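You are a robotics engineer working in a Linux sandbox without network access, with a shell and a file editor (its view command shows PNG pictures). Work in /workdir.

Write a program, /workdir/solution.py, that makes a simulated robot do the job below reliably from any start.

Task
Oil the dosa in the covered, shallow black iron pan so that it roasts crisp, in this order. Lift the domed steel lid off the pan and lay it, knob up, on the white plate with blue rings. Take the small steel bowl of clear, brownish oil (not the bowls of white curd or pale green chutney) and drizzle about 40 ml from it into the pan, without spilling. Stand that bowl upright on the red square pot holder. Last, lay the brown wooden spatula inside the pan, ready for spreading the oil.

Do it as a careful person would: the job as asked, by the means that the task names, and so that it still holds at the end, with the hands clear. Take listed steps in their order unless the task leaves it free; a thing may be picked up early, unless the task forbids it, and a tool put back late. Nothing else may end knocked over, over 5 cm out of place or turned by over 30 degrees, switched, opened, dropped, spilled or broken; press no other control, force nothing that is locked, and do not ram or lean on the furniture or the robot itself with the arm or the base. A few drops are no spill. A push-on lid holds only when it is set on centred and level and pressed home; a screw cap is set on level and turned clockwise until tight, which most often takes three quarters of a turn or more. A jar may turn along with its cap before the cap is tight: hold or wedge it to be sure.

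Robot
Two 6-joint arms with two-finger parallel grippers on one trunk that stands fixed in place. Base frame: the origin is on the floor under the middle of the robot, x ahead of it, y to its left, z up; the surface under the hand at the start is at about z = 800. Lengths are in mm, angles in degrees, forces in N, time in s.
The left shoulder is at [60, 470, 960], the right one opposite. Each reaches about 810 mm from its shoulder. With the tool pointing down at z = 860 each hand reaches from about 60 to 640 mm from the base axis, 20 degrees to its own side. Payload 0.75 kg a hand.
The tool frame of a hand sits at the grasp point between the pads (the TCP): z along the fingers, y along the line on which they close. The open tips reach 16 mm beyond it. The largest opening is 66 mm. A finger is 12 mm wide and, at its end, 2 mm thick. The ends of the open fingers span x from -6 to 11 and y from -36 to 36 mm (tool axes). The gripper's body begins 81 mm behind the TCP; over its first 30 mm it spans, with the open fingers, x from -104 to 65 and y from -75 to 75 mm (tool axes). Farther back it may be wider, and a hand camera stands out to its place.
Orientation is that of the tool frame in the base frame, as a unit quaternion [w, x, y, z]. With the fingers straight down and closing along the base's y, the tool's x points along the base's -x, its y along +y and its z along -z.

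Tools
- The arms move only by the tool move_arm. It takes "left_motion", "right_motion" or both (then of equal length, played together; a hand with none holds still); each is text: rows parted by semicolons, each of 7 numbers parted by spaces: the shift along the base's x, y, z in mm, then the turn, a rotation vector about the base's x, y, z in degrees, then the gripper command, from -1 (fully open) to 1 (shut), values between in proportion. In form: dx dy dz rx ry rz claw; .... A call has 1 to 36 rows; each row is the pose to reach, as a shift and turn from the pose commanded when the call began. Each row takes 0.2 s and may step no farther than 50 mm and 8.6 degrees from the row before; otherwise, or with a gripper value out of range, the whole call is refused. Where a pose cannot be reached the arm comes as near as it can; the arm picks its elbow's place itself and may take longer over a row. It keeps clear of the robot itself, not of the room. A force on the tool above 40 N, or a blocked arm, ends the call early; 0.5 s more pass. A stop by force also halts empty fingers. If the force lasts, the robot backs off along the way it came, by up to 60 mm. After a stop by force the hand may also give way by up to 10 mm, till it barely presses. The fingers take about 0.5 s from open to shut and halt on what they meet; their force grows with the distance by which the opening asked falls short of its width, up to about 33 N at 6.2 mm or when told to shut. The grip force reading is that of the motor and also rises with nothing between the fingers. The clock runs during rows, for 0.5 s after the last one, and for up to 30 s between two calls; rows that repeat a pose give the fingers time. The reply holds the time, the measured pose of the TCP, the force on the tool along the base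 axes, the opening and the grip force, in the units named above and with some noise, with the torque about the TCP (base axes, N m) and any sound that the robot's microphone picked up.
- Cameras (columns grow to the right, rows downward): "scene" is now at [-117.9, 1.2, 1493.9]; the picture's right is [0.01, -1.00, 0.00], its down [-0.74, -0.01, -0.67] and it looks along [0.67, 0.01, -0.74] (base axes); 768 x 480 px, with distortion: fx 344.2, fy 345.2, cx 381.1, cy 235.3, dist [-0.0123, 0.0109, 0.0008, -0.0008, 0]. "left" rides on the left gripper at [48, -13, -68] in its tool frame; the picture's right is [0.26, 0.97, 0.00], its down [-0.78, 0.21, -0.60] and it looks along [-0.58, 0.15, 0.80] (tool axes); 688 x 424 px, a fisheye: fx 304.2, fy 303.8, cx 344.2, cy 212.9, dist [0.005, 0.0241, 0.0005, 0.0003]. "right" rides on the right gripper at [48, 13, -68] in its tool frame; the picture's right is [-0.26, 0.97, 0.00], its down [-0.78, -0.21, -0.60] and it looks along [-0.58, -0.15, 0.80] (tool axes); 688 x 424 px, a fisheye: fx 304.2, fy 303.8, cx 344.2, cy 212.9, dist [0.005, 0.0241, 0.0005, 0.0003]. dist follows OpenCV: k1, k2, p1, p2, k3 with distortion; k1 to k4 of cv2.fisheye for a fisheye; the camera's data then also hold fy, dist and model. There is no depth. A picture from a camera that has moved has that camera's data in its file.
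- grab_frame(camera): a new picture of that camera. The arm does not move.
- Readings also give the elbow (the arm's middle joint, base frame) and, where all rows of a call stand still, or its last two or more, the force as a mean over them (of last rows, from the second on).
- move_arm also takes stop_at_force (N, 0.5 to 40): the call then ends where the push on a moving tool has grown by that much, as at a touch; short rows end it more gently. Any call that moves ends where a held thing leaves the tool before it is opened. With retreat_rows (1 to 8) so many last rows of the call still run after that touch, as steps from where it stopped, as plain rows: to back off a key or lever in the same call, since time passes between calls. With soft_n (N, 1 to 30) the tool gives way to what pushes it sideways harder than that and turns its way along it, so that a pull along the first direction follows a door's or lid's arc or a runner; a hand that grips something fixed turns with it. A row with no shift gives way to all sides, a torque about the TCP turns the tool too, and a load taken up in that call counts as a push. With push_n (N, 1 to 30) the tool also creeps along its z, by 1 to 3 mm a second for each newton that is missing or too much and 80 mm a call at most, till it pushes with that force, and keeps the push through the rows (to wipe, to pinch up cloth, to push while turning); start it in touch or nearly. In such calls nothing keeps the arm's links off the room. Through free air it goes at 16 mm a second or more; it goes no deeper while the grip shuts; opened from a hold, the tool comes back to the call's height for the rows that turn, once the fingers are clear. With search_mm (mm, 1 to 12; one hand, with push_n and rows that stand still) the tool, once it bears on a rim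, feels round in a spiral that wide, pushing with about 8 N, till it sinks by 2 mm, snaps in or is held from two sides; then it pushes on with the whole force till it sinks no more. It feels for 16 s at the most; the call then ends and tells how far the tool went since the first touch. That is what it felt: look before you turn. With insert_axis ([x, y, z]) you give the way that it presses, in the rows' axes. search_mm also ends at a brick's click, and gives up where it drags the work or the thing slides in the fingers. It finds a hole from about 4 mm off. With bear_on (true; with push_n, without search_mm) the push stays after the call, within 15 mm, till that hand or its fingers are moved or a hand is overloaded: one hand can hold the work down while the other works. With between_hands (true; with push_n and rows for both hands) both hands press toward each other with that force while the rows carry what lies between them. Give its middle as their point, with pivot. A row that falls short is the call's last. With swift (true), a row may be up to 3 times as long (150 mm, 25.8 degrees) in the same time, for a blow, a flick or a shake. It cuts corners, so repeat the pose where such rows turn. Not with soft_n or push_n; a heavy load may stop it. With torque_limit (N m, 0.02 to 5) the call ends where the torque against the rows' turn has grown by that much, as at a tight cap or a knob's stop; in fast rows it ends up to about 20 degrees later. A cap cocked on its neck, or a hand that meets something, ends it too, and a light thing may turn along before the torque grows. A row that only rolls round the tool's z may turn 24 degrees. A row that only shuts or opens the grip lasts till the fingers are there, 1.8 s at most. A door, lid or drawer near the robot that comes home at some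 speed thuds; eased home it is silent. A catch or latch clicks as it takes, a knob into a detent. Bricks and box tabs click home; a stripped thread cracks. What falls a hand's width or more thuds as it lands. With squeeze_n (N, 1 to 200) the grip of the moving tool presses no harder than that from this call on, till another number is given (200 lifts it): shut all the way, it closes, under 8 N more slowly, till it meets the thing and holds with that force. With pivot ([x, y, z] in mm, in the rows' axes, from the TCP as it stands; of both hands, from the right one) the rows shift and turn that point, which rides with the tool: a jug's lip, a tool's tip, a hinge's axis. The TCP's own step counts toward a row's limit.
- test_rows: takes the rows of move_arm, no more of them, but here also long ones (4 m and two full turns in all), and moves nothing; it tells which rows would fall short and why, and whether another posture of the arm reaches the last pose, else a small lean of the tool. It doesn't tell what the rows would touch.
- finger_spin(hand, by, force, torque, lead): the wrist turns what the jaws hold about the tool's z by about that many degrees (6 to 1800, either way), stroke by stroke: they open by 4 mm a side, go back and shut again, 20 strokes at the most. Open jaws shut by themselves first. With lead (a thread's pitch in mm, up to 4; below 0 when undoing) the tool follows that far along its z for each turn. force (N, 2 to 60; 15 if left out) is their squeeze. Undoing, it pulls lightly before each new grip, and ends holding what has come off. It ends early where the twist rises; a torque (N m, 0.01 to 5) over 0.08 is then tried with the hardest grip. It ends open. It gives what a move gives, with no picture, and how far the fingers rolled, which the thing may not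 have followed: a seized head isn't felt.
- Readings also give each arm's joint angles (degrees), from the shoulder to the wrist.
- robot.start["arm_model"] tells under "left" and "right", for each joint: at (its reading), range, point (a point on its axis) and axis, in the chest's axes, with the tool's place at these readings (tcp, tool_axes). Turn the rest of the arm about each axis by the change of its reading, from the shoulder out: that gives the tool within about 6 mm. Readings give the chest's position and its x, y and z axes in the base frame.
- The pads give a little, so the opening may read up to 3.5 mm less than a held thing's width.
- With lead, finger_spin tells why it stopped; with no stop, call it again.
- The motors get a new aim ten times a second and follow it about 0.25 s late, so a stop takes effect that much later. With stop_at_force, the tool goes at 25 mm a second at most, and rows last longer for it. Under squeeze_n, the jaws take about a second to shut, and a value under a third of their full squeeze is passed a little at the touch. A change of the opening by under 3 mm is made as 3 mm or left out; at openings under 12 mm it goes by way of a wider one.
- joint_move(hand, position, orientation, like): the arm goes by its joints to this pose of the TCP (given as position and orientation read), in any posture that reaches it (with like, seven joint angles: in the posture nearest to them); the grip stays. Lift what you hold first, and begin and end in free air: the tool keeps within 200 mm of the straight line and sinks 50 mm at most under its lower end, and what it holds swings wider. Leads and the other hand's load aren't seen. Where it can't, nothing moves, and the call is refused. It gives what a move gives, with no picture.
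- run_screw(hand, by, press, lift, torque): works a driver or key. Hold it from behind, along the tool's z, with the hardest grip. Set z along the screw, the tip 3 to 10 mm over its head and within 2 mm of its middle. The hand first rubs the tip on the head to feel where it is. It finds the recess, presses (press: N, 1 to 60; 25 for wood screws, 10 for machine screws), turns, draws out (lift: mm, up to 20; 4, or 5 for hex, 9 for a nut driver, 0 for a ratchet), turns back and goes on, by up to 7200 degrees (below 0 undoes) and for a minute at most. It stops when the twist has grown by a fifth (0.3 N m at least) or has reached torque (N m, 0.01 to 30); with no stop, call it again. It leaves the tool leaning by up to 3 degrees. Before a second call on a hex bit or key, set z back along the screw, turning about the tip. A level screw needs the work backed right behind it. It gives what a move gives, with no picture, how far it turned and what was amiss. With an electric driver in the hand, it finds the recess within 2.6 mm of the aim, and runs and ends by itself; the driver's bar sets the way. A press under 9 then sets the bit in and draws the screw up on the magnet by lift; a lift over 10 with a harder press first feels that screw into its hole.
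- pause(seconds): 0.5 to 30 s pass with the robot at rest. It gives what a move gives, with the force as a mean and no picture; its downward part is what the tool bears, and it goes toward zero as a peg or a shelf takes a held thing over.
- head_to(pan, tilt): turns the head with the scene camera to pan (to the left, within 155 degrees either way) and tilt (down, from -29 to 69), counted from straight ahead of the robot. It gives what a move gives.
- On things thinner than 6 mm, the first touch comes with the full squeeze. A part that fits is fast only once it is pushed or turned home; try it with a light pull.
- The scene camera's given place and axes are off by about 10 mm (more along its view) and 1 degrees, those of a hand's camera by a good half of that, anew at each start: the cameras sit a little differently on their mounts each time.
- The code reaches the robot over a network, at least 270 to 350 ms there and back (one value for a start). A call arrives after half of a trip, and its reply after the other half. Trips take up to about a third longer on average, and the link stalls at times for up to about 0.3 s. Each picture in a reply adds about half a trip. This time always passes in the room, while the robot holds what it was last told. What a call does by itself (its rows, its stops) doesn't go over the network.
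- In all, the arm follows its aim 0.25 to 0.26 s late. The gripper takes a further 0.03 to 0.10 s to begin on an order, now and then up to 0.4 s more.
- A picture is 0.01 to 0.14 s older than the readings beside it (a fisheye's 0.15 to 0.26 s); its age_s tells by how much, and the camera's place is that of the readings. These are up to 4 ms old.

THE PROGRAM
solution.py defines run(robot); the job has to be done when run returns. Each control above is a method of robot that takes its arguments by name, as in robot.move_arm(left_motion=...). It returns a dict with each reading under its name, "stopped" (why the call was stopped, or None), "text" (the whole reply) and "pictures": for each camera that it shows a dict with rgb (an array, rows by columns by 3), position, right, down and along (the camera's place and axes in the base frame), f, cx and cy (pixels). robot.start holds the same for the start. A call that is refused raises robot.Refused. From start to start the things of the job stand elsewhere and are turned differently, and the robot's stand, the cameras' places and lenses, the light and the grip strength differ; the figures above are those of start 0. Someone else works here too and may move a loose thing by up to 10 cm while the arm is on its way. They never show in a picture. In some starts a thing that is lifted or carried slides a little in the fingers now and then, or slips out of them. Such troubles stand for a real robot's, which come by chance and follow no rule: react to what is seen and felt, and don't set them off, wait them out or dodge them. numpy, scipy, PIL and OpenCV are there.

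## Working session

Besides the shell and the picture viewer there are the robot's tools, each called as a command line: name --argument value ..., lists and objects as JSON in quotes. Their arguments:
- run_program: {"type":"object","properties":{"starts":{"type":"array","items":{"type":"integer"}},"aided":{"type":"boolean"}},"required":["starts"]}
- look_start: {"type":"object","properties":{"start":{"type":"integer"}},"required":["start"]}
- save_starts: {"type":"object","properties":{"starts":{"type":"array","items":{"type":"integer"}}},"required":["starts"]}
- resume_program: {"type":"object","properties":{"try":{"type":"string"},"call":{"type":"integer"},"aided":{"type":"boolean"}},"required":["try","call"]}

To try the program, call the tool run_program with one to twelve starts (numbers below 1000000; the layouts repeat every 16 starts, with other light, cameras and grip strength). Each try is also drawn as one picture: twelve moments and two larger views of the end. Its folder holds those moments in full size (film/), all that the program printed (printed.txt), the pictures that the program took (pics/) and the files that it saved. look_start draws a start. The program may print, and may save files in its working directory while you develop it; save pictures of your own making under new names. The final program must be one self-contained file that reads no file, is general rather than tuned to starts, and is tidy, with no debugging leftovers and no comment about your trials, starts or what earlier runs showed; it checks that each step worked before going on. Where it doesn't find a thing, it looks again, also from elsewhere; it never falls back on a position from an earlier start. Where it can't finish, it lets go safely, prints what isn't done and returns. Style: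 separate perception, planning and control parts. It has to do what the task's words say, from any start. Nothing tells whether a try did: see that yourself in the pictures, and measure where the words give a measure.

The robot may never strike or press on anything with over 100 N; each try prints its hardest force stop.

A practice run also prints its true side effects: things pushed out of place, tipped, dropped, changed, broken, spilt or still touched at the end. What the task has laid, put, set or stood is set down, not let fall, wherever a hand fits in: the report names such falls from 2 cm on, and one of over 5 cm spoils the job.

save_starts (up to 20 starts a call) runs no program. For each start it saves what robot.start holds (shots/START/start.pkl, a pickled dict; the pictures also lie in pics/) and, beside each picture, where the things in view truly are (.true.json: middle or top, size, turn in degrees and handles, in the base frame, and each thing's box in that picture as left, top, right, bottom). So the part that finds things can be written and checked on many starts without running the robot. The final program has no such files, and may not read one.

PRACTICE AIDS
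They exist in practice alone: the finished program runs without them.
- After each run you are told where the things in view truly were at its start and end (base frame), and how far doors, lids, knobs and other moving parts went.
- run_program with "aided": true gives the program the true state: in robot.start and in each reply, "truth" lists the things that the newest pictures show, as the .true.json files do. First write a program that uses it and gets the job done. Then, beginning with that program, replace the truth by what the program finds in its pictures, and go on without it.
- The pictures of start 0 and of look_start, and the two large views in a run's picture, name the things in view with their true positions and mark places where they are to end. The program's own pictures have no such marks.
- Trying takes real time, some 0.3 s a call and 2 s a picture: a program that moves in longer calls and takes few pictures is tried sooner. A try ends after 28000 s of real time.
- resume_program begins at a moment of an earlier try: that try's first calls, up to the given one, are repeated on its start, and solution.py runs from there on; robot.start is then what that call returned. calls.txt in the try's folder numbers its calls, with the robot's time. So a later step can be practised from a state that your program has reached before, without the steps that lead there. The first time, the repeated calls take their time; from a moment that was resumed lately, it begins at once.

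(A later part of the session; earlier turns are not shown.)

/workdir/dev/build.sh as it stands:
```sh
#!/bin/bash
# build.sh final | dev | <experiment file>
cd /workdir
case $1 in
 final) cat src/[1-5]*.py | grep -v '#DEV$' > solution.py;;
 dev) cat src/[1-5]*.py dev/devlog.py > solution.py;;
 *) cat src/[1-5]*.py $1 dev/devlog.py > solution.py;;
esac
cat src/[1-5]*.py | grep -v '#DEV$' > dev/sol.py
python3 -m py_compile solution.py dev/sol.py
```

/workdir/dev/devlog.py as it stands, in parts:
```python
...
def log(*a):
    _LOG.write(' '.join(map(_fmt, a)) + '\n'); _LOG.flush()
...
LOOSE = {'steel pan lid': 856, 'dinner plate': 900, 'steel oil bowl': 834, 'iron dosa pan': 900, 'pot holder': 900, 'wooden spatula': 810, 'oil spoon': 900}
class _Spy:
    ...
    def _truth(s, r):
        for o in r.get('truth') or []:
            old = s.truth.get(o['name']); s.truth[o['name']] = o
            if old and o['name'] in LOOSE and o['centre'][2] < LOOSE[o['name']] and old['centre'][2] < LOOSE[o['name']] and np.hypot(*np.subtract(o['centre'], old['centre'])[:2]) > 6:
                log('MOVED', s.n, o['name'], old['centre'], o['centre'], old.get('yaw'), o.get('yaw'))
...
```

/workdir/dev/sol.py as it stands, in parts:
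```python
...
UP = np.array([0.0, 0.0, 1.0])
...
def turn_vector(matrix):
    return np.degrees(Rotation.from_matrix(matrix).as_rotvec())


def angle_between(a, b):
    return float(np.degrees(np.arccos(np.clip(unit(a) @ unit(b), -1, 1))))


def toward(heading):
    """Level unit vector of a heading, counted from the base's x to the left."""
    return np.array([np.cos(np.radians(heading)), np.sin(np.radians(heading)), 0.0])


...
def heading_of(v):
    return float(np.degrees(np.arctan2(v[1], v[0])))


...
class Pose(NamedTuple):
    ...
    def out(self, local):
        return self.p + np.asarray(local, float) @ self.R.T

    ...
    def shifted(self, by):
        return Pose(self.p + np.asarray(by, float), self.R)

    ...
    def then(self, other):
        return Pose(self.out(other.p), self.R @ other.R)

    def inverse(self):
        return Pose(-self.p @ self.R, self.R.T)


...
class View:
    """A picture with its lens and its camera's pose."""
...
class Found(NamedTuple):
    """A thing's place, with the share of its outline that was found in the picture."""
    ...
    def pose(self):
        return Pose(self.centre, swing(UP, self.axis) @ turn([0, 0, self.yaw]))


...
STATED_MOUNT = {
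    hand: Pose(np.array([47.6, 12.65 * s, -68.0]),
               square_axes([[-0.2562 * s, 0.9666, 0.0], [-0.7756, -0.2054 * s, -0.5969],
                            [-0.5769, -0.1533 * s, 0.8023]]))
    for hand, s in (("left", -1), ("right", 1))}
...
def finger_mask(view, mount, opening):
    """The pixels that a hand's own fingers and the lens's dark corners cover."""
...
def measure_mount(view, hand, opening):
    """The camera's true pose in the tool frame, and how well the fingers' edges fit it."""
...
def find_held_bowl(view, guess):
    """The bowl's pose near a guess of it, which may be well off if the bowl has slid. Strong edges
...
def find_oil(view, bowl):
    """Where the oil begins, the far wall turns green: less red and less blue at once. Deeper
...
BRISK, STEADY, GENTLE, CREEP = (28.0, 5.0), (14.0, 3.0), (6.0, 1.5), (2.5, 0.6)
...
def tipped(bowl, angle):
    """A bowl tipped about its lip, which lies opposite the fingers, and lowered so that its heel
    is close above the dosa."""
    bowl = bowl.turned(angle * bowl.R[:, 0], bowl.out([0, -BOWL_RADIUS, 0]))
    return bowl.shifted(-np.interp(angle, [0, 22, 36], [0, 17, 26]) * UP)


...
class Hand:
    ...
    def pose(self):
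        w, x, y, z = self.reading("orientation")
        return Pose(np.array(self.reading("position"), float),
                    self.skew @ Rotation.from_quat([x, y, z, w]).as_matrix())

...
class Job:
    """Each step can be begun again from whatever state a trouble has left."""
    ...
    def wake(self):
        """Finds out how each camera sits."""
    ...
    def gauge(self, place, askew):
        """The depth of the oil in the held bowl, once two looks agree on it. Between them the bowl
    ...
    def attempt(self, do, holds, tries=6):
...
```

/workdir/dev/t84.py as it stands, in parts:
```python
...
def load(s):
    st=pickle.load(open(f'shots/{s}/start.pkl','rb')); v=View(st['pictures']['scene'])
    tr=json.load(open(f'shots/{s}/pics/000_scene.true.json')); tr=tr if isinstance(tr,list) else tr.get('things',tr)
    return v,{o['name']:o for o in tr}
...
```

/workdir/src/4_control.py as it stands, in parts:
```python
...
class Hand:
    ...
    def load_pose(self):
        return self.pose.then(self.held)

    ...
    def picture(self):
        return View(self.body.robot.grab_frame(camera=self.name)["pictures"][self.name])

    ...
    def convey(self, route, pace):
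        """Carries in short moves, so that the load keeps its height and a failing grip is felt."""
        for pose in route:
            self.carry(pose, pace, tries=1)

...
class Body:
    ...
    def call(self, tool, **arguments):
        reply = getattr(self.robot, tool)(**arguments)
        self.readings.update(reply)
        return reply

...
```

View /workdir/runs/032_start2009/film.png

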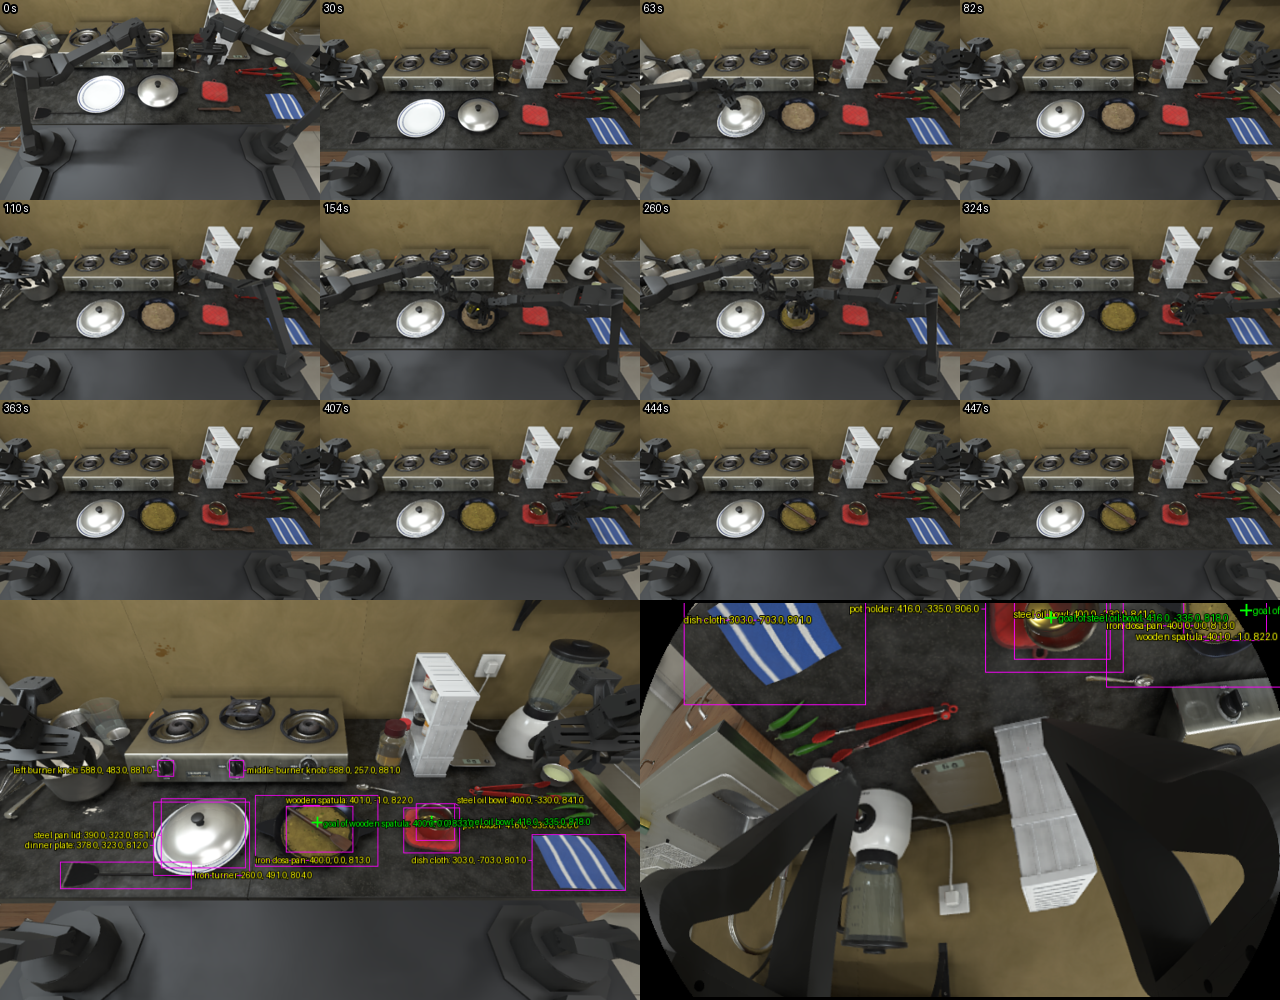

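```bash
cd /workdir; cat > dev/t91.py <<'E'
import sys, json, glob, numpy as np, cv2
from io_ import zoom, dots, grid
from sol import *
from multiprocessing import Pool
np.set_printoptions(precision=1,suppress=True,linewidth=200)
def pic(f):
    j=json.load(open(f[:-4]+'.json')); j['rgb']=cv2.imread(f)[...,::-1]; return View(j)
def one(d):
    fs=sorted(glob.glob(d+'/pics/*_left.png')); mount,_=measure_mount(pic(fs[1]),'left',66); out=[]; ims=[]
    for f in fs[4:]:
        v=pic(f); read=v.pose.then(STATED_MOUNT['left'].inverse()); v.pose=read.then(mount); v.hidden=finger_mask(v,mount,66)
        if v.pose.p[2]<1000: continue
        hd=heading_of(np.cross(read.R[:,1],UP))+167
        b=find_held_bowl(v,Found(v.pose.p-160*toward(hd+15)-145*UP,UP,0.0)); o=find_oil(v,b)
        out.append('%s:%.1f(%.2f,t%.0f)'%(f.split('/')[-1][:3],o.depth,b.support,angle_between(o.up,b.axis)))
    return d[-4:]+' '+' '.join(out)
if __name__=='__main__':
    with Pool(2) as p:
        for o in p.imap(one,sorted(glob.glob('runs/'+sys.argv[1]+'*'))): print(o)
E
PYTHONPATH=dev:$PYTHONPATH OMP_NUM_THREADS=1 timeout 570 python3 dev/t91.py 032_
```

```text
2000 162:25.8(0.84,t9) 168:22.0(0.83,t1) 174:22.0(0.80,t1) 184:25.8(0.83,t1) 190:26.1(0.77,t1) 200:28.8(0.81,t5) 205:28.8(0.81,t1)
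2001 105:23.5(0.80,t5) 111:20.5(0.66,t1) 117:20.3(0.67,t1) 127:22.4(0.62,t1) 133:22.5(0.63,t1) 143:27.0(0.72,t3) 149:27.2(0.67,t2)
2002 120:21.2(0.82,t3) 126:21.1(0.74,t1) 136:23.1(0.72,t1) 142:23.1(0.73,t1) 152:28.3(0.70,t1) 158:28.2(0.72,t1)
2003 097:19.8(0.81,t2) 103:19.9(0.85,t3) 114:22.6(0.86,t3) 120:22.8(0.86,t3) 130:26.5(0.84,t3) 136:26.4(0.88,t3)
2004 103:21.8(0.75,t4) 109:21.9(0.70,t1) 119:24.3(0.73,t1) 125:24.3(0.72,t0) 135:29.0(0.71,t1) 141:29.2(0.72,t1)
2005 100:21.5(0.74,t6) 106:22.0(0.79,t1) 116:23.5(0.78,t1) 122:23.5(0.79,t1) 132:28.2(0.69,t6) 138:28.3(0.77,t1) 148:29.0(0.76,t5) 154:29.0(0.78,t0)
2006 098:23.1(0.79,t3) 104:23.3(0.77,t3) 115:25.2(0.80,t4) 121:25.2(0.81,t3) 131:30.0(0.79,t3) 137:30.0(0.79,t4)
2007 105:19.4(0.82,t2) 111:19.5(0.81,t3) 121:21.0(0.83,t2) 127:20.9(0.84,t2) 137:24.5(0.84,t2) 143:24.5(0.82,t2) 153:27.0(0.83,t2) 159:27.0(0.83,t2)
2008 099:18.3(0.86,t4) 105:18.4(0.87,t4) 116:19.9(0.88,t4) 122:19.8(0.88,t4) 132:22.9(0.86,t4) 138:22.8(0.88,t3) 148:25.4(0.84,t3) 154:25.3(0.86,t3)
2009 100:23.5(0.81,t4) 106:23.7(0.81,t3) 112:23.8(0.81,t3) 122:27.0(0.79,t3) 128:26.9(0.80,t4) 138:31.7(0.76,t13) 144:31.7(0.79,t3)
```

```bash
cd /workdir; cat > dev/e25.py <<'E'

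# practice experiment: pictures of the tipped bowl
WATCH = ['steel oil bowl']
def _drizzle(self, place, angle):
    hand = self.right
    def note(tag):
        p = hand.load_pose; log('TIP', tag, 'load', p.p.round(2).tolist(), p.R[:, 2].round(4).tolist(), 'skew', turn_vector(self.left.skew).round(3).tolist())
    note('up'); self.left.picture()
    hand.convey([tipped(place, angle - 5)], (6, 2)); note('near'); self.left.picture()
    hand.convey([tipped(place, angle - 1.5), tipped(place, angle)], CREEP)
    for k in range(3):
        note('full'); self.left.picture(); self.body.call("pause", seconds=0.5)
    farthest, before = hand.pose, angle_between(hand.load_pose.R[:, 2], UP)
    hand.convey([place.shifted(5 * UP), place], (8, 3))
    self.body.call("pause", seconds=2)
    depth = self.gauge(place, 4)
    reached = angle_between(farthest.then(hand.held).R[:, 2], UP)
    self.dose.note(depth, reached, abs(reached - before))
    log("POUR asked", angle, "reached", before, reached, "poured", self.dose.poured, "bias", self.dose.bias)
Job.drizzle = _drizzle
def run(robot):
    job = Job(robot); job.wake()
    print(job.attempt(job.lay_lid, job.lid_is_laid), job.attempt(job.pour_oil, job.oil_is_poured), job.dose.poured)
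E
python3 - <<'E'
s=open('/workdir/dev/devlog.py').read()
if 'TILT' not in s:
    s=s.replace("""            if old and o['name'] in LOOSE and""","""            if old and o['name'] == 'steel oil bowl' and o.get('tilt') != old.get('tilt'): log('  # TILT', s.n, o.get('tilt'))
            if old and o['name'] in LOOSE and""",1)
    open('/workdir/dev/devlog.py','w').write(s)
E
dev/build.sh dev/e25.py
```

```text
(no output)
```

run_program --starts '[2009,2005,2001]' --aided true

```text
start 2009: the program ran to its end; ended at 261 s after 128 calls; force stops 0; side effects: oil bowl is still touched; picture: runs/033_start2009/film.png
truly, at the start (base frame, mm): steel pan lid middle [400.0, 0.0, 852.0], turned -90.0 degrees; dinner plate middle [380.0, 320.0, 812.0], turned -90.0 degrees; steel oil bowl middle [688.0, -166.0, 831.0], turned -90.0 degrees; iron dosa pan middle [400.0, 0.0, 813.0], turned -90.0 degrees; pot holder middle [413.0, -335.0, 806.0], turned -101.0 degrees; wooden spatula middle [280.0, -329.0, 807.0], turned -90.0 degrees; right burner knob middle [588.0, 25.0, 881.0], turned to 0.0 degrees (shut 0.0, open 170.0); oil spoon middle [565.0, -200.0, 807.0], turned 82.0 degrees; middle burner knob middle [588.0, 257.0, 881.0], turned to 0.0 degrees (shut 0.0, open 170.0); lid middle [721.0, -263.0, 940.0], turned -72.0 degrees; oil jar middle [721.0, -263.0, 874.0], turned -72.0 degrees; lid middle [786.0, -313.0, 913.0], turned -90.0 degrees; lid middle [765.0, -395.0, 957.0], turned 180.0 degrees; low pan support middle [778.0, 26.0, 925.0], turned -45.0 degrees
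truly, at the end (base frame, mm): steel pan lid middle [389.0, 323.0, 851.0], turned -89.0 degrees; dinner plate middle [380.0, 320.0, 812.0], turned -90.0 degrees; steel oil bowl middle [380.0, 21.0, 860.0], turned -48.0 degrees; iron dosa pan middle [400.0, 0.0, 813.0], turned -90.0 degrees; pot holder middle [413.0, -335.0, 806.0], turned -101.0 degrees; wooden spatula middle [280.0, -329.0, 807.0], turned -90.0 degrees; ragi dosa middle [400.0, 0.0, 805.0], its own corners [[370.0, 92.0, 805.0], [304.0, -12.0, 805.0], [412.0, -95.0, 805.0], [496.0, 2.0, 805.0]], 100% lying open; right burner knob middle [588.0, 25.0, 881.0], turned to 0.0 degrees (shut 0.0, open 170.0); oil spoon middle [565.0, -200.0, 807.0], turned 82.0 degrees; iron turner middle [260.0, 491.0, 804.0], turned -90.0 degrees; middle burner knob middle [588.0, 257.0, 881.0], turned to 0.0 degrees (shut 0.0, open 170.0); left burner knob middle [588.0, 483.0, 881.0], turned to 0.0 degrees (shut 0.0, open 170.0); drip tray middle [778.0, 26.0, 905.0], turned -70.0 degrees; burner head middle [778.0, 26.0, 913.0], turned -90.0 degrees; low pan support middle [778.0, 26.0, 925.0], turned -45.0 degrees
truly, parts that move: right burner knob turns from 0 (shut) to 170 (open) degrees: 0 at the start, 0 to 0 on the way, 0 at the end; middle burner knob turns from 0 (shut) to 170 (open) degrees: 0 at the start, 0 to 0 on the way, 0 at the end; left burner knob turns from 0 (shut) to 170 (open) degrees: 0 at the start, 0 to 0 on the way, 0 at the end
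True True 38.211361894105686

start 2005: the program ran to its end; ended at 261 s after 125 calls; force stops 0; side effects: oil bowl is still touched; picture: runs/033_start2005/film.png
truly, at the start (base frame, mm): steel pan lid middle [400.0, 0.0, 852.0], turned -90.0 degrees; dinner plate middle [380.0, 320.0, 812.0], turned -90.0 degrees; steel oil bowl middle [688.0, -166.0, 831.0], turned -90.0 degrees; iron dosa pan middle [400.0, 0.0, 813.0], turned -90.0 degrees; pot holder middle [419.0, -305.0, 806.0], turned 54.0 degrees; wooden spatula middle [280.0, -329.0, 807.0], turned -90.0 degrees; oil spoon middle [565.0, -200.0, 807.0], turned 82.0 degrees; lid middle [722.0, -263.0, 940.0], turned -72.0 degrees; right burner knob middle [588.0, 26.0, 881.0], turned to 0.0 degrees (shut 0.0, open 170.0); oil jar middle [722.0, -263.0, 874.0], turned -72.0 degrees; black pepper jar middle [780.0, -395.0, 1045.0], turned 180.0 degrees; lid middle [765.0, -395.0, 957.0], turned 180.0 degrees; middle burner knob middle [588.0, 257.0, 881.0], turned to 0.0 degrees (shut 0.0, open 170.0); turmeric jar middle [765.0, -395.0, 923.0], turned 180.0 degrees; spice rack middle [778.0, -393.0, 951.0], turned -90.0 degrees; lid middle [786.0, -312.0, 913.0], turned -90.0 degrees
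truly, at the end (base frame, mm): steel pan lid middle [383.0, 329.0, 851.0], turned -91.0 degrees; dinner plate middle [380.0, 321.0, 812.0], turned -90.0 degrees; steel oil bowl middle [377.0, 15.0, 861.0], turned -59.0 degrees; iron dosa pan middle [400.0, 0.0, 813.0], turned -90.0 degrees; pot holder middle [419.0, -305.0, 806.0], turned 54.0 degrees; wooden spatula middle [280.0, -329.0, 807.0], turned -90.0 degrees; ragi dosa middle [400.0, 0.0, 805.0], its own corners [[370.0, 92.0, 805.0], [304.0, -12.0, 805.0], [412.0, -95.0, 805.0], [496.0, 2.0, 805.0]], 100% lying open; right burner knob middle [588.0, 26.0, 881.0], turned to 0.0 degrees (shut 0.0, open 170.0); oil spoon middle [565.0, -200.0, 807.0], turned 82.0 degrees; iron turner middle [260.0, 491.0, 804.0], turned -90.0 degrees; middle burner knob middle [588.0, 257.0, 881.0], turned to 0.0 degrees (shut 0.0, open 170.0); left burner knob middle [588.0, 483.0, 881.0], turned to 0.0 degrees (shut 0.0, open 170.0); drip tray middle [778.0, 27.0, 905.0], turned -70.0 degrees; burner head middle [778.0, 27.0, 913.0], turned -90.0 degrees; low pan support middle [778.0, 27.0, 925.0], turned -45.0 degrees
truly, parts that move: right burner knob turns from 0 (shut) to 170 (open) degrees: 0 at the start, 0 to 0 on the way, 0 at the end; middle burner knob turns from 0 (shut) to 170 (open) degrees: 0 at the start, 0 to 0 on the way, 0 at the end; left burner knob turns from 0 (shut) to 170 (open) degrees: 0 at the start, 0 to 0 on the way, 0 at the end
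True True 39.781884553004296

start 2001: the program ran to its end; ended at 283 s after 136 calls; force stops 0; side effects: oil bowl is still touched; picture: runs/033_start2001/film.png
truly, at the start (base frame, mm): steel pan lid middle [400.0, -50.0, 852.0], turned -90.0 degrees; dinner plate middle [380.0, 270.0, 812.0], turned -90.0 degrees; steel oil bowl middle [688.0, -216.0, 831.0], turned -90.0 degrees; iron dosa pan middle [400.0, -50.0, 813.0], turned -90.0 degrees; pot holder middle [411.0, -423.0, 806.0], turned -96.0 degrees; wooden spatula middle [234.0, -386.0, 807.0], turned 90.0 degrees; oil spoon middle [565.0, -250.0, 807.0], turned 82.0 degrees; lid middle [722.0, -313.0, 940.0], turned -72.0 degrees; right burner knob middle [588.0, -24.0, 881.0], turned to 0.0 degrees (shut 0.0, open 170.0); oil jar middle [722.0, -313.0, 874.0], turned -72.0 degrees; black pepper jar middle [780.0, -445.0, 1045.0], turned 180.0 degrees; lid middle [765.0, -445.0, 957.0], turned 180.0 degrees; middle burner knob middle [588.0, 207.0, 881.0], turned to 0.0 degrees (shut 0.0, open 170.0); turmeric jar middle [765.0, -445.0, 923.0], turned 180.0 degrees; spice rack middle [778.0, -443.0, 951.0], turned -90.0 degrees; lid middle [786.0, -362.0, 913.0], turned -90.0 degrees
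truly, at the end (base frame, mm): steel pan lid middle [384.0, 270.0, 851.0], turned -92.0 degrees; dinner plate middle [380.0, 271.0, 812.0], turned -91.0 degrees; steel oil bowl middle [378.0, -29.0, 853.0], turned -44.0 degrees; iron dosa pan middle [400.0, -50.0, 813.0], turned -90.0 degrees; pot holder middle [411.0, -423.0, 806.0], turned -96.0 degrees; wooden spatula middle [234.0, -386.0, 807.0], turned 90.0 degrees; ragi dosa middle [400.0, -50.0, 805.0], its own corners [[370.0, 42.0, 805.0], [304.0, -62.0, 805.0], [412.0, -145.0, 805.0], [496.0, -48.0, 805.0]], 100% lying open; right burner knob middle [588.0, -24.0, 881.0], turned to 0.0 degrees (shut 0.0, open 170.0); oil spoon middle [565.0, -250.0, 807.0], turned 82.0 degrees; iron turner middle [260.0, 441.0, 804.0], turned -90.0 degrees; middle burner knob middle [588.0, 207.0, 881.0], turned to 0.0 degrees (shut 0.0, open 170.0); left burner knob middle [588.0, 433.0, 881.0], turned to 0.0 degrees (shut 0.0, open 170.0); drip tray middle [778.0, -23.0, 905.0], turned -70.0 degrees; burner head middle [778.0, -23.0, 913.0], turned -90.0 degrees; low pan support middle [778.0, -23.0, 925.0], turned -45.0 degrees
truly, parts that move: right burner knob turns from 0 (shut) to 170 (open) degrees: 0 at the start, 0 to 0 on the way, 0 at the end; middle burner knob turns from 0 (shut) to 170 (open) degrees: 0 at the start, 0 to 0 on the way, 0 at the end; left burner knob turns from 0 (shut) to 170 (open) degrees: 0 at the start, 0 to 0 on the way, 0 at the end
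True True 38.912410481427635
```

```bash
cd /workdir && ls runs | tail -15 && md5sum solution.py dev/final_a.py && wc -l src/*.py
```

```text
031_start1017
031_start1026
032_start2000
032_start2001
032_start2002
032_start2003
032_start2004
032_start2005
032_start2006
032_start2007
032_start2008
032_start2009
033_start2001
033_start2005
033_start2009
4c3d72a04cf55b6f483eb8281b9377c1  solution.py
85b77a6995551ad93dd903d4cf4d3bb5  dev/final_a.py
  197 src/1_geometry.py
  160 src/2a_fit.py
  274 src/2b_things.py
   98 src/2c_oil.py
   78 src/3a_arm.py
  208 src/3b_poses.py
  263 src/4_control.py
  438 src/5_job.py
 1716 total
```

```bash
cd /workdir && cat src/5_job.py
```

```text
# --------------------------------------------------------------------------------------
# Control: the steps of the job
# --------------------------------------------------------------------------------------
class Job:
    """Each step can be begun again from whatever state a trouble has left."""

    def __init__(self, robot):
        self.body = Body(robot)
        self.left, self.right = self.body.left, self.body.right
        self.plate = self.pan = self.holder = None
        self.dose = Dose()
        self.mishaps = (Trouble, robot.Refused, ValueError)  # the last from a fit that breaks down

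    # Looking ---------------------------------------------------------------------------
    def rest(self, hand):
        """Lifts an empty hand clear of everything and takes it out of the head's view."""
        if np.linalg.norm(hand.pose.p - rest_pose(hand).p) > 40:
            if hand.pose.p[2] < 920:
                hand.reach(hand.pose.shifted(50 * UP), GENTLE, within=12, tries=2)
                hand.draw_in()
            hand.claw = -1.0
            hand.move(rest_pose(hand))

    def wake(self):
        """Finds out how each camera sits."""
        for hand in (self.left, self.right):
            self.rest(hand)
            best = 0.6
            for pose in wall_poses(hand):
                hand.move(pose)
                mount, support = measure_mount(hand.picture(), hand.name, hand.opening)
                log("mount", hand.name, mount.p - STATED_MOUNT[hand.name].p, support)  #DEV
                if support > best:
                    hand.mount, best = mount, support
                if best > 0.92:
                    break
            self.rest(hand)
        self.body.head_ahead += nearer_than_stated(self.body.look())
        log("head ahead", self.body.head_ahead)  #DEV

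    def outlooks(self):
        """Views of the counter, from the head first and then from each free hand."""
        free = [hand for hand in (self.right, self.left) if not hand.load]
        for hand in free:
            self.rest(hand)
        for pan in (0, -20, 20):
            yield self.body.look(pan)
        if len(free) == 2:
            for hand in free:
                for pose in search_poses(hand):
                    hand.move(pose)
                    yield hand.look()
                self.rest(hand)

    def locate(self, thing):
        for view in self.outlooks():
            found = find(view, thing)
            if found:
                log("located", thing.name, found)  #DEV
                return found
        raise Trouble(f"the {thing.name} was not found")

    def dropped(self, hand, *looks):
        """A thing, by the first of its looks that fits, near where it left a hand's fingers."""
        parted = hand.parted.get(looks[0].name)
        for view in islice(self.outlooks(), 3 if parted else 0):
            for thing in looks:
                found = find(view, thing, parted.p - hand.offset, (70, 70), heading_of(parted.R[:, 0]))
                if found:
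                    log("dropped", thing.name, found)  #DEV
                    return found._replace(thing=looks[-1])
        return None

    def sight(self, hand, thing, near, reach, yaw=None):
        """Finds a level thing in a hand's picture, and the hand's own tilt by it."""
        found = find(hand.look(), thing, near, (reach, reach), yaw)
        log("sighted", thing.name, found)  #DEV
        if not found:
            raise Trouble(f"the {thing.name} is not where it was seen")
        return hand.level_by(found)

    def followed(self, found, view=None):
        """A thing at its new place, if the head sees past the arms that it has been moved."""
        view = (view or self.body.look()).without(*self.left.bulk(), *self.right.bulk())
        seen = find(view, found.thing.known(), found.centre, (125, 125))
        log("followed", found.thing.name, seen)  #DEV
        if not seen:
            return found
        in_sight = view.shows(view.project(seen.pose.out(seen.thing.outline))).mean()
        return seen if apart(seen.centre, found.centre) > (10 if in_sight > 0.7 else 22) else found

    def bring(self, hand, target, route_to, pace, looks=None):
        """Carries a load over a target. The head then checks where the target lies and, given the
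        load's looks in the hand, where that is; the hand follows till both agree."""
        for _ in range(5):
            goal = target.centre + hand.offset
            route = list(route_to(goal))
            hand.convey(route + route[-1:], pace)
            view, load = self.body.look(), hand.load_pose.p
            near = load - hand.offset
            seen = looks and find(view, looks._replace(height=near[2]), near, (70, 70))
            log("in hand", seen, load, hand.offset)  #DEV
            if seen:
                hand.match(seen.centre, load, 50)
            target = self.followed(target, view)
            if apart(goal, target.centre + hand.offset) < 6:
                return target
        raise Trouble(f"the {target.thing.name} does not stay in its place")

    def home_in(self, hand, found, grip_of, back, up, tilt, reach=(24, 16)):
        """Hovers off a thing till the hand's camera finds it where it was expected."""
        for _ in range(4):
            hand.reach(standing_off(grip_of(found), back, up), STEADY, within=4, tries=2)
            seen = follow_up(hand.look(), found.thing, found, reach, tilt)
            log("homing", found.thing.name, seen)  #DEV
            settled = np.linalg.norm(seen.centre - found.centre) < 10
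            if settled and seen.support > 0.55:
                return seen if seen.support > 0.7 else found
            if seen.support < 0.65:
                break
            found = seen._replace(axis=found.axis)
        raise Trouble(f"the {found.thing.name} is not where it was seen")

    def lies_on(self, hand, thing, target, within):
        """Whether the head sees a thing on the middle of a target. If it is off, the hand that
        laid it there learns by how much."""
        view = next(self.outlooks())
        found = find(view, thing, target.centre, (125, 125))
        if not found:
            return False
        target = self.followed(target, view.without(found.pose.out(thing.bulk)))
        log("lies", thing.name, found, apart(found.centre, target.centre))  #DEV
        if apart(found.centre, target.centre) > within and thing.name in hand.parted:
            hand.match(found.centre, hand.parted[thing.name].p)
        return apart(found.centre, target.centre) <= within

    def set_down(self, hand, rise):
        """Sets the load down on something that is about rise higher than its usual ground."""
        if not hand.lower(hand.load_pose.p[2] - hand.offset[2] - hand.load.height - rise, 36):
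            raise Trouble(f"the {hand.load.name} met nothing as it went down")
        hand.release()
        self.rest(hand)

    # The lid ---------------------------------------------------------------------------
    def take_lid(self):
        hand = self.left
        seen = self.dropped(hand, KNOB) or self.locate(LID)
        knob = Found(hand.level(seen.centre + hand.offset, KNOB.height), UP, 0.0, thing=KNOB)
        hand.move(standing_off(knob_grip(hand, knob.centre), 50, 120))
        view = hand.look()
        lid = find(view, LID, knob.centre, (130, 130)) if seen.thing is LID else None
        log("sighted lid", lid)  #DEV
        tilt = 0.7 if lid else 4.0
        if lid:
            lid = hand.level_by(lid)
            knob = lid._replace(centre=lid.centre + KNOB_RISE * lid.axis, thing=KNOB)
        else:
            knob = follow_up(view, KNOB, knob, (45, 25), tilt)
        knob = self.home_in(hand, knob, lambda found: knob_grip(hand, found.centre), 0, 38, tilt)
        if KNOB.name not in hand.parted:
            hand.match(self.followed(seen).centre, knob.centre)
            self.right.offset[:2] = hand.offset[:2]  # the head's share of it holds for both
            hand.offset[2] = knob.centre[2] - KNOB.height
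        hand.reach(knob_grip(hand, knob.centre), GENTLE)
        hand.grasp(KNOB, knob._replace(centre=hand.pose.p + UP).pose, 22, 40)
        if not lid:
            hand.move(hand.pose.shifted(out_from_under(knob, self.plate.centre + hand.offset)), GENTLE)
        hand.carry(upright(hand.level(hand.load_pose.p, KNOB.height + LID_LIFT), 0), GENTLE)

    def lay_lid(self):
        hand = self.left
        if not hand.load:
            self.plate = self.followed(self.plate) if self.plate else self.locate(PLATE)
            self.take_lid()

        def route_to(plate):
            for point in spaced([hand.load_pose.p, plate], 50):
                yield upright(hand.level(point, KNOB.height + LID_LIFT), 0)

        self.plate = self.bring(hand, self.plate, route_to, STEADY)
        self.set_down(hand, -2)

    def lid_is_laid(self):
        return self.lies_on(self.left, KNOB, self.plate, 22)

    # The oil ---------------------------------------------------------------------------
    def grasp_bowl(self):
        """Looks for the bowl where it left the fingers, if it has, or else all over the counter."""
        hand = self.right
        parted = hand.parted.pop(BOWL.name, None)
        seen = None if parted else self.locate(BOWL)
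        near = at_height(seen.centre + hand.offset if seen else parted.p, BOWL.height)
        hand.move(bowl_overlook(near))
        bowl = self.sight(hand, BOWL, near, 160) if seen else self.sight(hand, BOWL.known(), near, 70)
        hand.set_opening(BOWL_OPENING)

        def grip_of(found):
            return bowl_grip(hand, found)

        bowl = hand.level_by(self.home_in(hand, bowl, grip_of, 45, 75, 2))
        if seen:
            hand.match(seen.centre, bowl.centre, 40)
        bowl = self.home_in(hand, bowl, grip_of, 10, 36, 1, (6, 6))
        if seen:
            hand.offset[2] = bowl.centre[2] - BOWL.height
        grip = grip_of(bowl)
        hand.reach(standing_off(grip, 0, 22), GENTLE, within=3)
        hand.reach(grip, GENTLE, within=3, tries=3)
        hand.grasp(BOWL, bowl._replace(yaw=heading_of_tool(grip)).pose, 3.3, 12)
        hand.held = hand.held.turned(BOWL_SAG * hand.held.R[:, 0], np.zeros(3))
        return bowl.centre

    def take_bowl(self):
        """A bowl that stands too far out for a deep grip is first set down nearer. From there it
        has less room before the spoon, so it is lifted higher."""
        hand = self.right
        for may_shift in (True, False):
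            lift = 24 if BOWL.name in hand.parted else 14
            rim = self.grasp_bowl()
            shallow = lean_of(hand.pose) > BOWL_LEAN + 5
            heading = bowl_heading(hand, rim)
            hand.carry(upright(rim + lift * UP, heading), GENTLE, tries=4)
            hand.draw_in()
            if not (shallow and may_shift):
                hand.convey([upright(at_height(hand.load_pose.p, rim[2] + 26), heading)], GENTLE)
                break
            hand.convey((upright(at_height(point, rim[2] + 14), heading)
                         for point in spaced([hand.load_pose.p, rim - [46, 0, 0]], 18)), GENTLE)
            self.set_down(hand, 0)

    def gauge(self, place, askew):
        """The depth of the oil in the held bowl, once two looks agree on it. Between them the bowl
        is set upright, if it leans more than askew, and rocked so that it settles in the fingers."""
        hand, depths = self.right, []
        for _ in range(6):
            view, pose = self.left.look(), hand.load_pose
            bowl = find_held_bowl(view, Found(pose.p, pose.R[:, 2], 0.0))
            oil = find_oil(view, bowl)
            log("gauge", bowl, "off", bowl.centre - pose.p, "read", pose.R[:2, 2] * 57.3, "depth", oil.depth, oil.up[:2] * 57.3, oil.tinge)  #DEV
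            if bowl.support < 0.62 or oil.tinge < 0.02:
                self.left.move(self.left.pose.shifted(12 * UP), GENTLE)
                continue
            depths.append(oil.depth)
            axis = swing(oil.up, UP) @ bowl.axis
            if angle_between(axis, pose.R[:, 2]) > askew:
                hand.held = hand.pose.inverse().then(Pose(pose.p, swing(pose.R[:, 2], axis) @ pose.R))
                askew = 4
            elif len(depths) > 1 and abs(depths[-1] - depths[-2]) < 0.5:
                return float(np.mean(depths[-2:]))
            hand.convey([tipped(place, 6), place.shifted(3 * UP), place], GENTLE)
            self.body.call("pause", seconds=1.5)
        if not depths:
            raise Trouble("the oil in the bowl cannot be seen")
        return float(np.median(depths))

    def drizzle(self, place, angle):
        """Tips the bowl slowly, lets the oil run, tips it back and gauges what has gone."""
        hand = self.right
        hand.convey([tipped(place, angle - 7)], (6, 2))
        hand.convey([tipped(place, angle - 1.5), tipped(place, angle)], CREEP)
        self.body.call("pause", seconds=4)
        farthest, before = hand.pose, angle_between(hand.load_pose.R[:, 2], UP)
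        hand.convey([place.shifted(5 * UP), place], (8, 3))
        self.body.call("pause", seconds=2)
        depth = self.gauge(place, 4)
        reached = angle_between(farthest.then(hand.held).R[:, 2], UP)
        self.dose.note(depth, reached, abs(reached - before))
        log("POUR asked", angle, "reached", before, reached, "poured", self.dose.poured, "bias", self.dose.bias)  #DEV

    def hold_over_pan(self):
        """Takes the bowl to where it pours, and the left hand to where it sees into it."""
        hand = self.right
        self.rest(self.left)
        self.pan = self.bring(hand, self.pan, lambda pan: bowl_route(
            hand, hand.load_pose.p, pouring_place(hand, pan).p, pan), GENTLE)
        place = pouring_place(hand, self.pan.centre + hand.offset)
        self.left.reach(watch_pose(self.left, place), STEADY, within=8, tries=2)
        return place

    def pour_oil(self):
        if not self.right.load:
            self.holder = self.holder or self.locate(HOLDER)
            self.pan = self.followed(self.pan) if self.pan else self.locate(DOSA)
            self.take_bowl()
        place = self.hold_over_pan()
        self.dose.begin(self.gauge(place, 2))
        for _ in range(7):
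            if self.dose.complete:
                break
            if self.followed(self.pan) is not self.pan:
                place = self.hold_over_pan()
            self.drizzle(place, self.dose.next_angle())
        self.rest(self.left)

    def oil_is_poured(self):
        return self.dose.complete

    def stand_bowl(self):
        hand = self.right
        self.holder = self.followed(self.holder)
        if not hand.load:
            self.take_bowl()
        self.holder = self.bring(hand, self.holder, lambda holder: bowl_route(
            hand, hand.load_pose.p, holder, self.pan.centre + hand.offset), GENTLE, HELD_BOWL)
        self.set_down(hand, HOLDER_THICKNESS)

    def bowl_stands(self):
        return self.lies_on(self.right, STANDING_BOWL, self.holder, 28)

    # The spatula -----------------------------------------------------------------------
    def over_spatula(self, spatula):
        return spatula_grip(self.right, spatula._replace(axis=UP), self.pan.centre)

    def close_on_spatula(self, seen):
        """The spatula on the counter as the right hand sees it from close above."""
        hand = self.right
        near = seen._replace(centre=seen.centre + hand.offset)
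        hand.move(standing_off(self.over_spatula(near), 100, 170))
        spatula = self.sight(hand, SPATULA, near.centre, 130)
        hand.set_opening(SPATULA_OPENING)
        spatula = self.home_in(hand, spatula, self.over_spatula, 45, 70, 1)
        spatula = self.home_in(hand, spatula, self.over_spatula, 0, 32, 1, (12, 8))
        hand.match(seen.centre, spatula.centre, 45)
        return spatula._replace(axis=UP)

    def close_on_handle(self, seen):
        """The same for a spatula that may lie aslant. Its handle only tells where it lies sideways."""
        hand = self.right
        spatula = at_rest(seen, self.pan.centre, self.body.eye)
        spatula = spatula._replace(centre=spatula.centre + hand.offset)
        hand.move(standing_off(self.over_spatula(spatula), 45, 130))
        hand.set_opening(SPATULA_OPENING)
        for back, up, reach in ((30, 80, 28), (0, 45, 12)):
            hand.reach(standing_off(self.over_spatula(spatula), back, up), STEADY, within=4, tries=2)
            view = hand.look()
            fit = max((follow_up(view, HANDLE, spatula._replace(yaw=spatula.yaw + off), (reach, 10), 2)
                       for off in (-6, 0, 6)), key=lambda found: found.support)
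            log("handle", spatula, fit)  #DEV
            if fit.support < HANDLE.least_support:
                raise Trouble("the spatula is not where it was seen")
            aside = toward(fit.yaw + 90)
            shift = aside * ((fit.centre - spatula.centre) @ aside)
            spatula = spatula._replace(centre=spatula.centre + shift, yaw=fit.yaw)
        return spatula

    def take_spatula(self):
        """The fingers feel for the ground under it, which tells its height best."""
        hand = self.right
        fallen = self.dropped(hand, SPATULA, LAID_SPATULA, HANDLE)
        spatula = self.close_on_handle(fallen) if fallen else self.close_on_spatula(self.locate(SPATULA))
        grip = spatula_grip(hand, spatula, self.pan.centre)
        hand.reach(standing_off(grip, 0, 14), GENTLE)
        if hand.lower(hand.pose.p[2] - grip.p[2], 6 if fallen else 16):
            hand.rise(2.0)
            spatula = spatula._replace(centre=spatula.centre + (hand.pose.p - grip.p) * UP)
        across = hand.pose.R[:, 1]
        centred = spatula.pose.shifted(across * ((hand.pose.p - spatula.centre) @ across))
        hand.grasp(SPATULA, centred, 6, 26)
        lifted = upright(hand.level(hand.load_pose.p, SPATULA.height + 42), spatula.yaw)
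        hand.convey([lifted] * 2, GENTLE)

    def lay_spatula(self):
        hand = self.right
        if not hand.load:
            self.pan = self.followed(self.pan)
            self.take_spatula()
        self.pan = self.bring(hand, self.pan, lambda pan: spatula_route(
            hand, pan, self.holder.centre + hand.offset), STEADY, HELD_SPATULA)
        hand.carry(upright(hand.level(self.pan.centre + hand.offset, LAID_SPATULA.height + 3),
                           heading_of(hand.load_pose.R[:, 0])), GENTLE)
        hand.release()
        self.rest(hand)

    def spatula_is_laid(self):
        return self.lies_on(self.right, LAID_SPATULA, self.pan, 26)

    # Troubles --------------------------------------------------------------------------
    def secure(self, hand, keep_hold):
        """Levels a load and sets it down unless it is firmly held; takes a free hand out of the way."""
        if not hand.load:
            return self.rest(hand)
        place = upright(hand.load_pose.p, heading_of(hand.load_pose.R[:, 0]))
        if angle_between(hand.load_pose.R[:, 2], UP) > 5:
            hand.carry(place, (8, 3))
        if keep_hold and hand.firm:
            return None
        if hand.load is BOWL:
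            spot = clear_of_rim(place.p, self.pan.centre + hand.offset)
            hand.convey((place._replace(p=point) for point in spaced([place.p, spot], 30)), GENTLE)
        return self.set_down(hand, HOLDER_THICKNESS)

    def recover(self, keep_hold=True):
        for hand in (self.right, self.left):
            for _ in range(3):
                try:
                    self.secure(hand, keep_hold)
                    break
                except self.mishaps as trouble:
                    print(f"While clearing up: {trouble}.")

    def give_up(self):
        """Lets go of everything; the bowl goes to the pot holder if it can."""
        self.recover()
        if self.right.load is BOWL:
            self.attempt(self.stand_bowl, self.bowl_stands, tries=1)
        self.recover(keep_hold=False)

    def attempt(self, do, holds, tries=6):
        for _ in range(tries):
            try:
                do()
                if holds():
                    return True
                print("The step did not hold; doing it again.")
            except self.mishaps as trouble:
                print(f"Trouble: {trouble}.")
                log("TROUBLE", trouble)  #DEV
                self.recover()
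        return False


def run(robot):
    job = Job(robot)
    steps = [("lay the lid on the plate", job.lay_lid, job.lid_is_laid),
             ("pour the oil into the pan", job.pour_oil, job.oil_is_poured),
             ("stand the bowl on the pot holder", job.stand_bowl, job.bowl_stands),
             ("lay the spatula in the pan", job.lay_spatula, job.spatula_is_laid)]
    job.attempt(job.wake, lambda: True)
    for k, (_, do, holds) in enumerate(steps):
        if not job.attempt(do, holds):
            job.give_up()
            print("Not done:", "; ".join(step[0] for step in steps[k:]))
            return
    undone = [name for name, _, holds in steps if not holds()]
    if undone:
        print("No longer seen to hold:", "; ".join(undone))
    else:
        print(f"Done, with about {job.dose.poured:.0f} ml of oil in the pan.")
```

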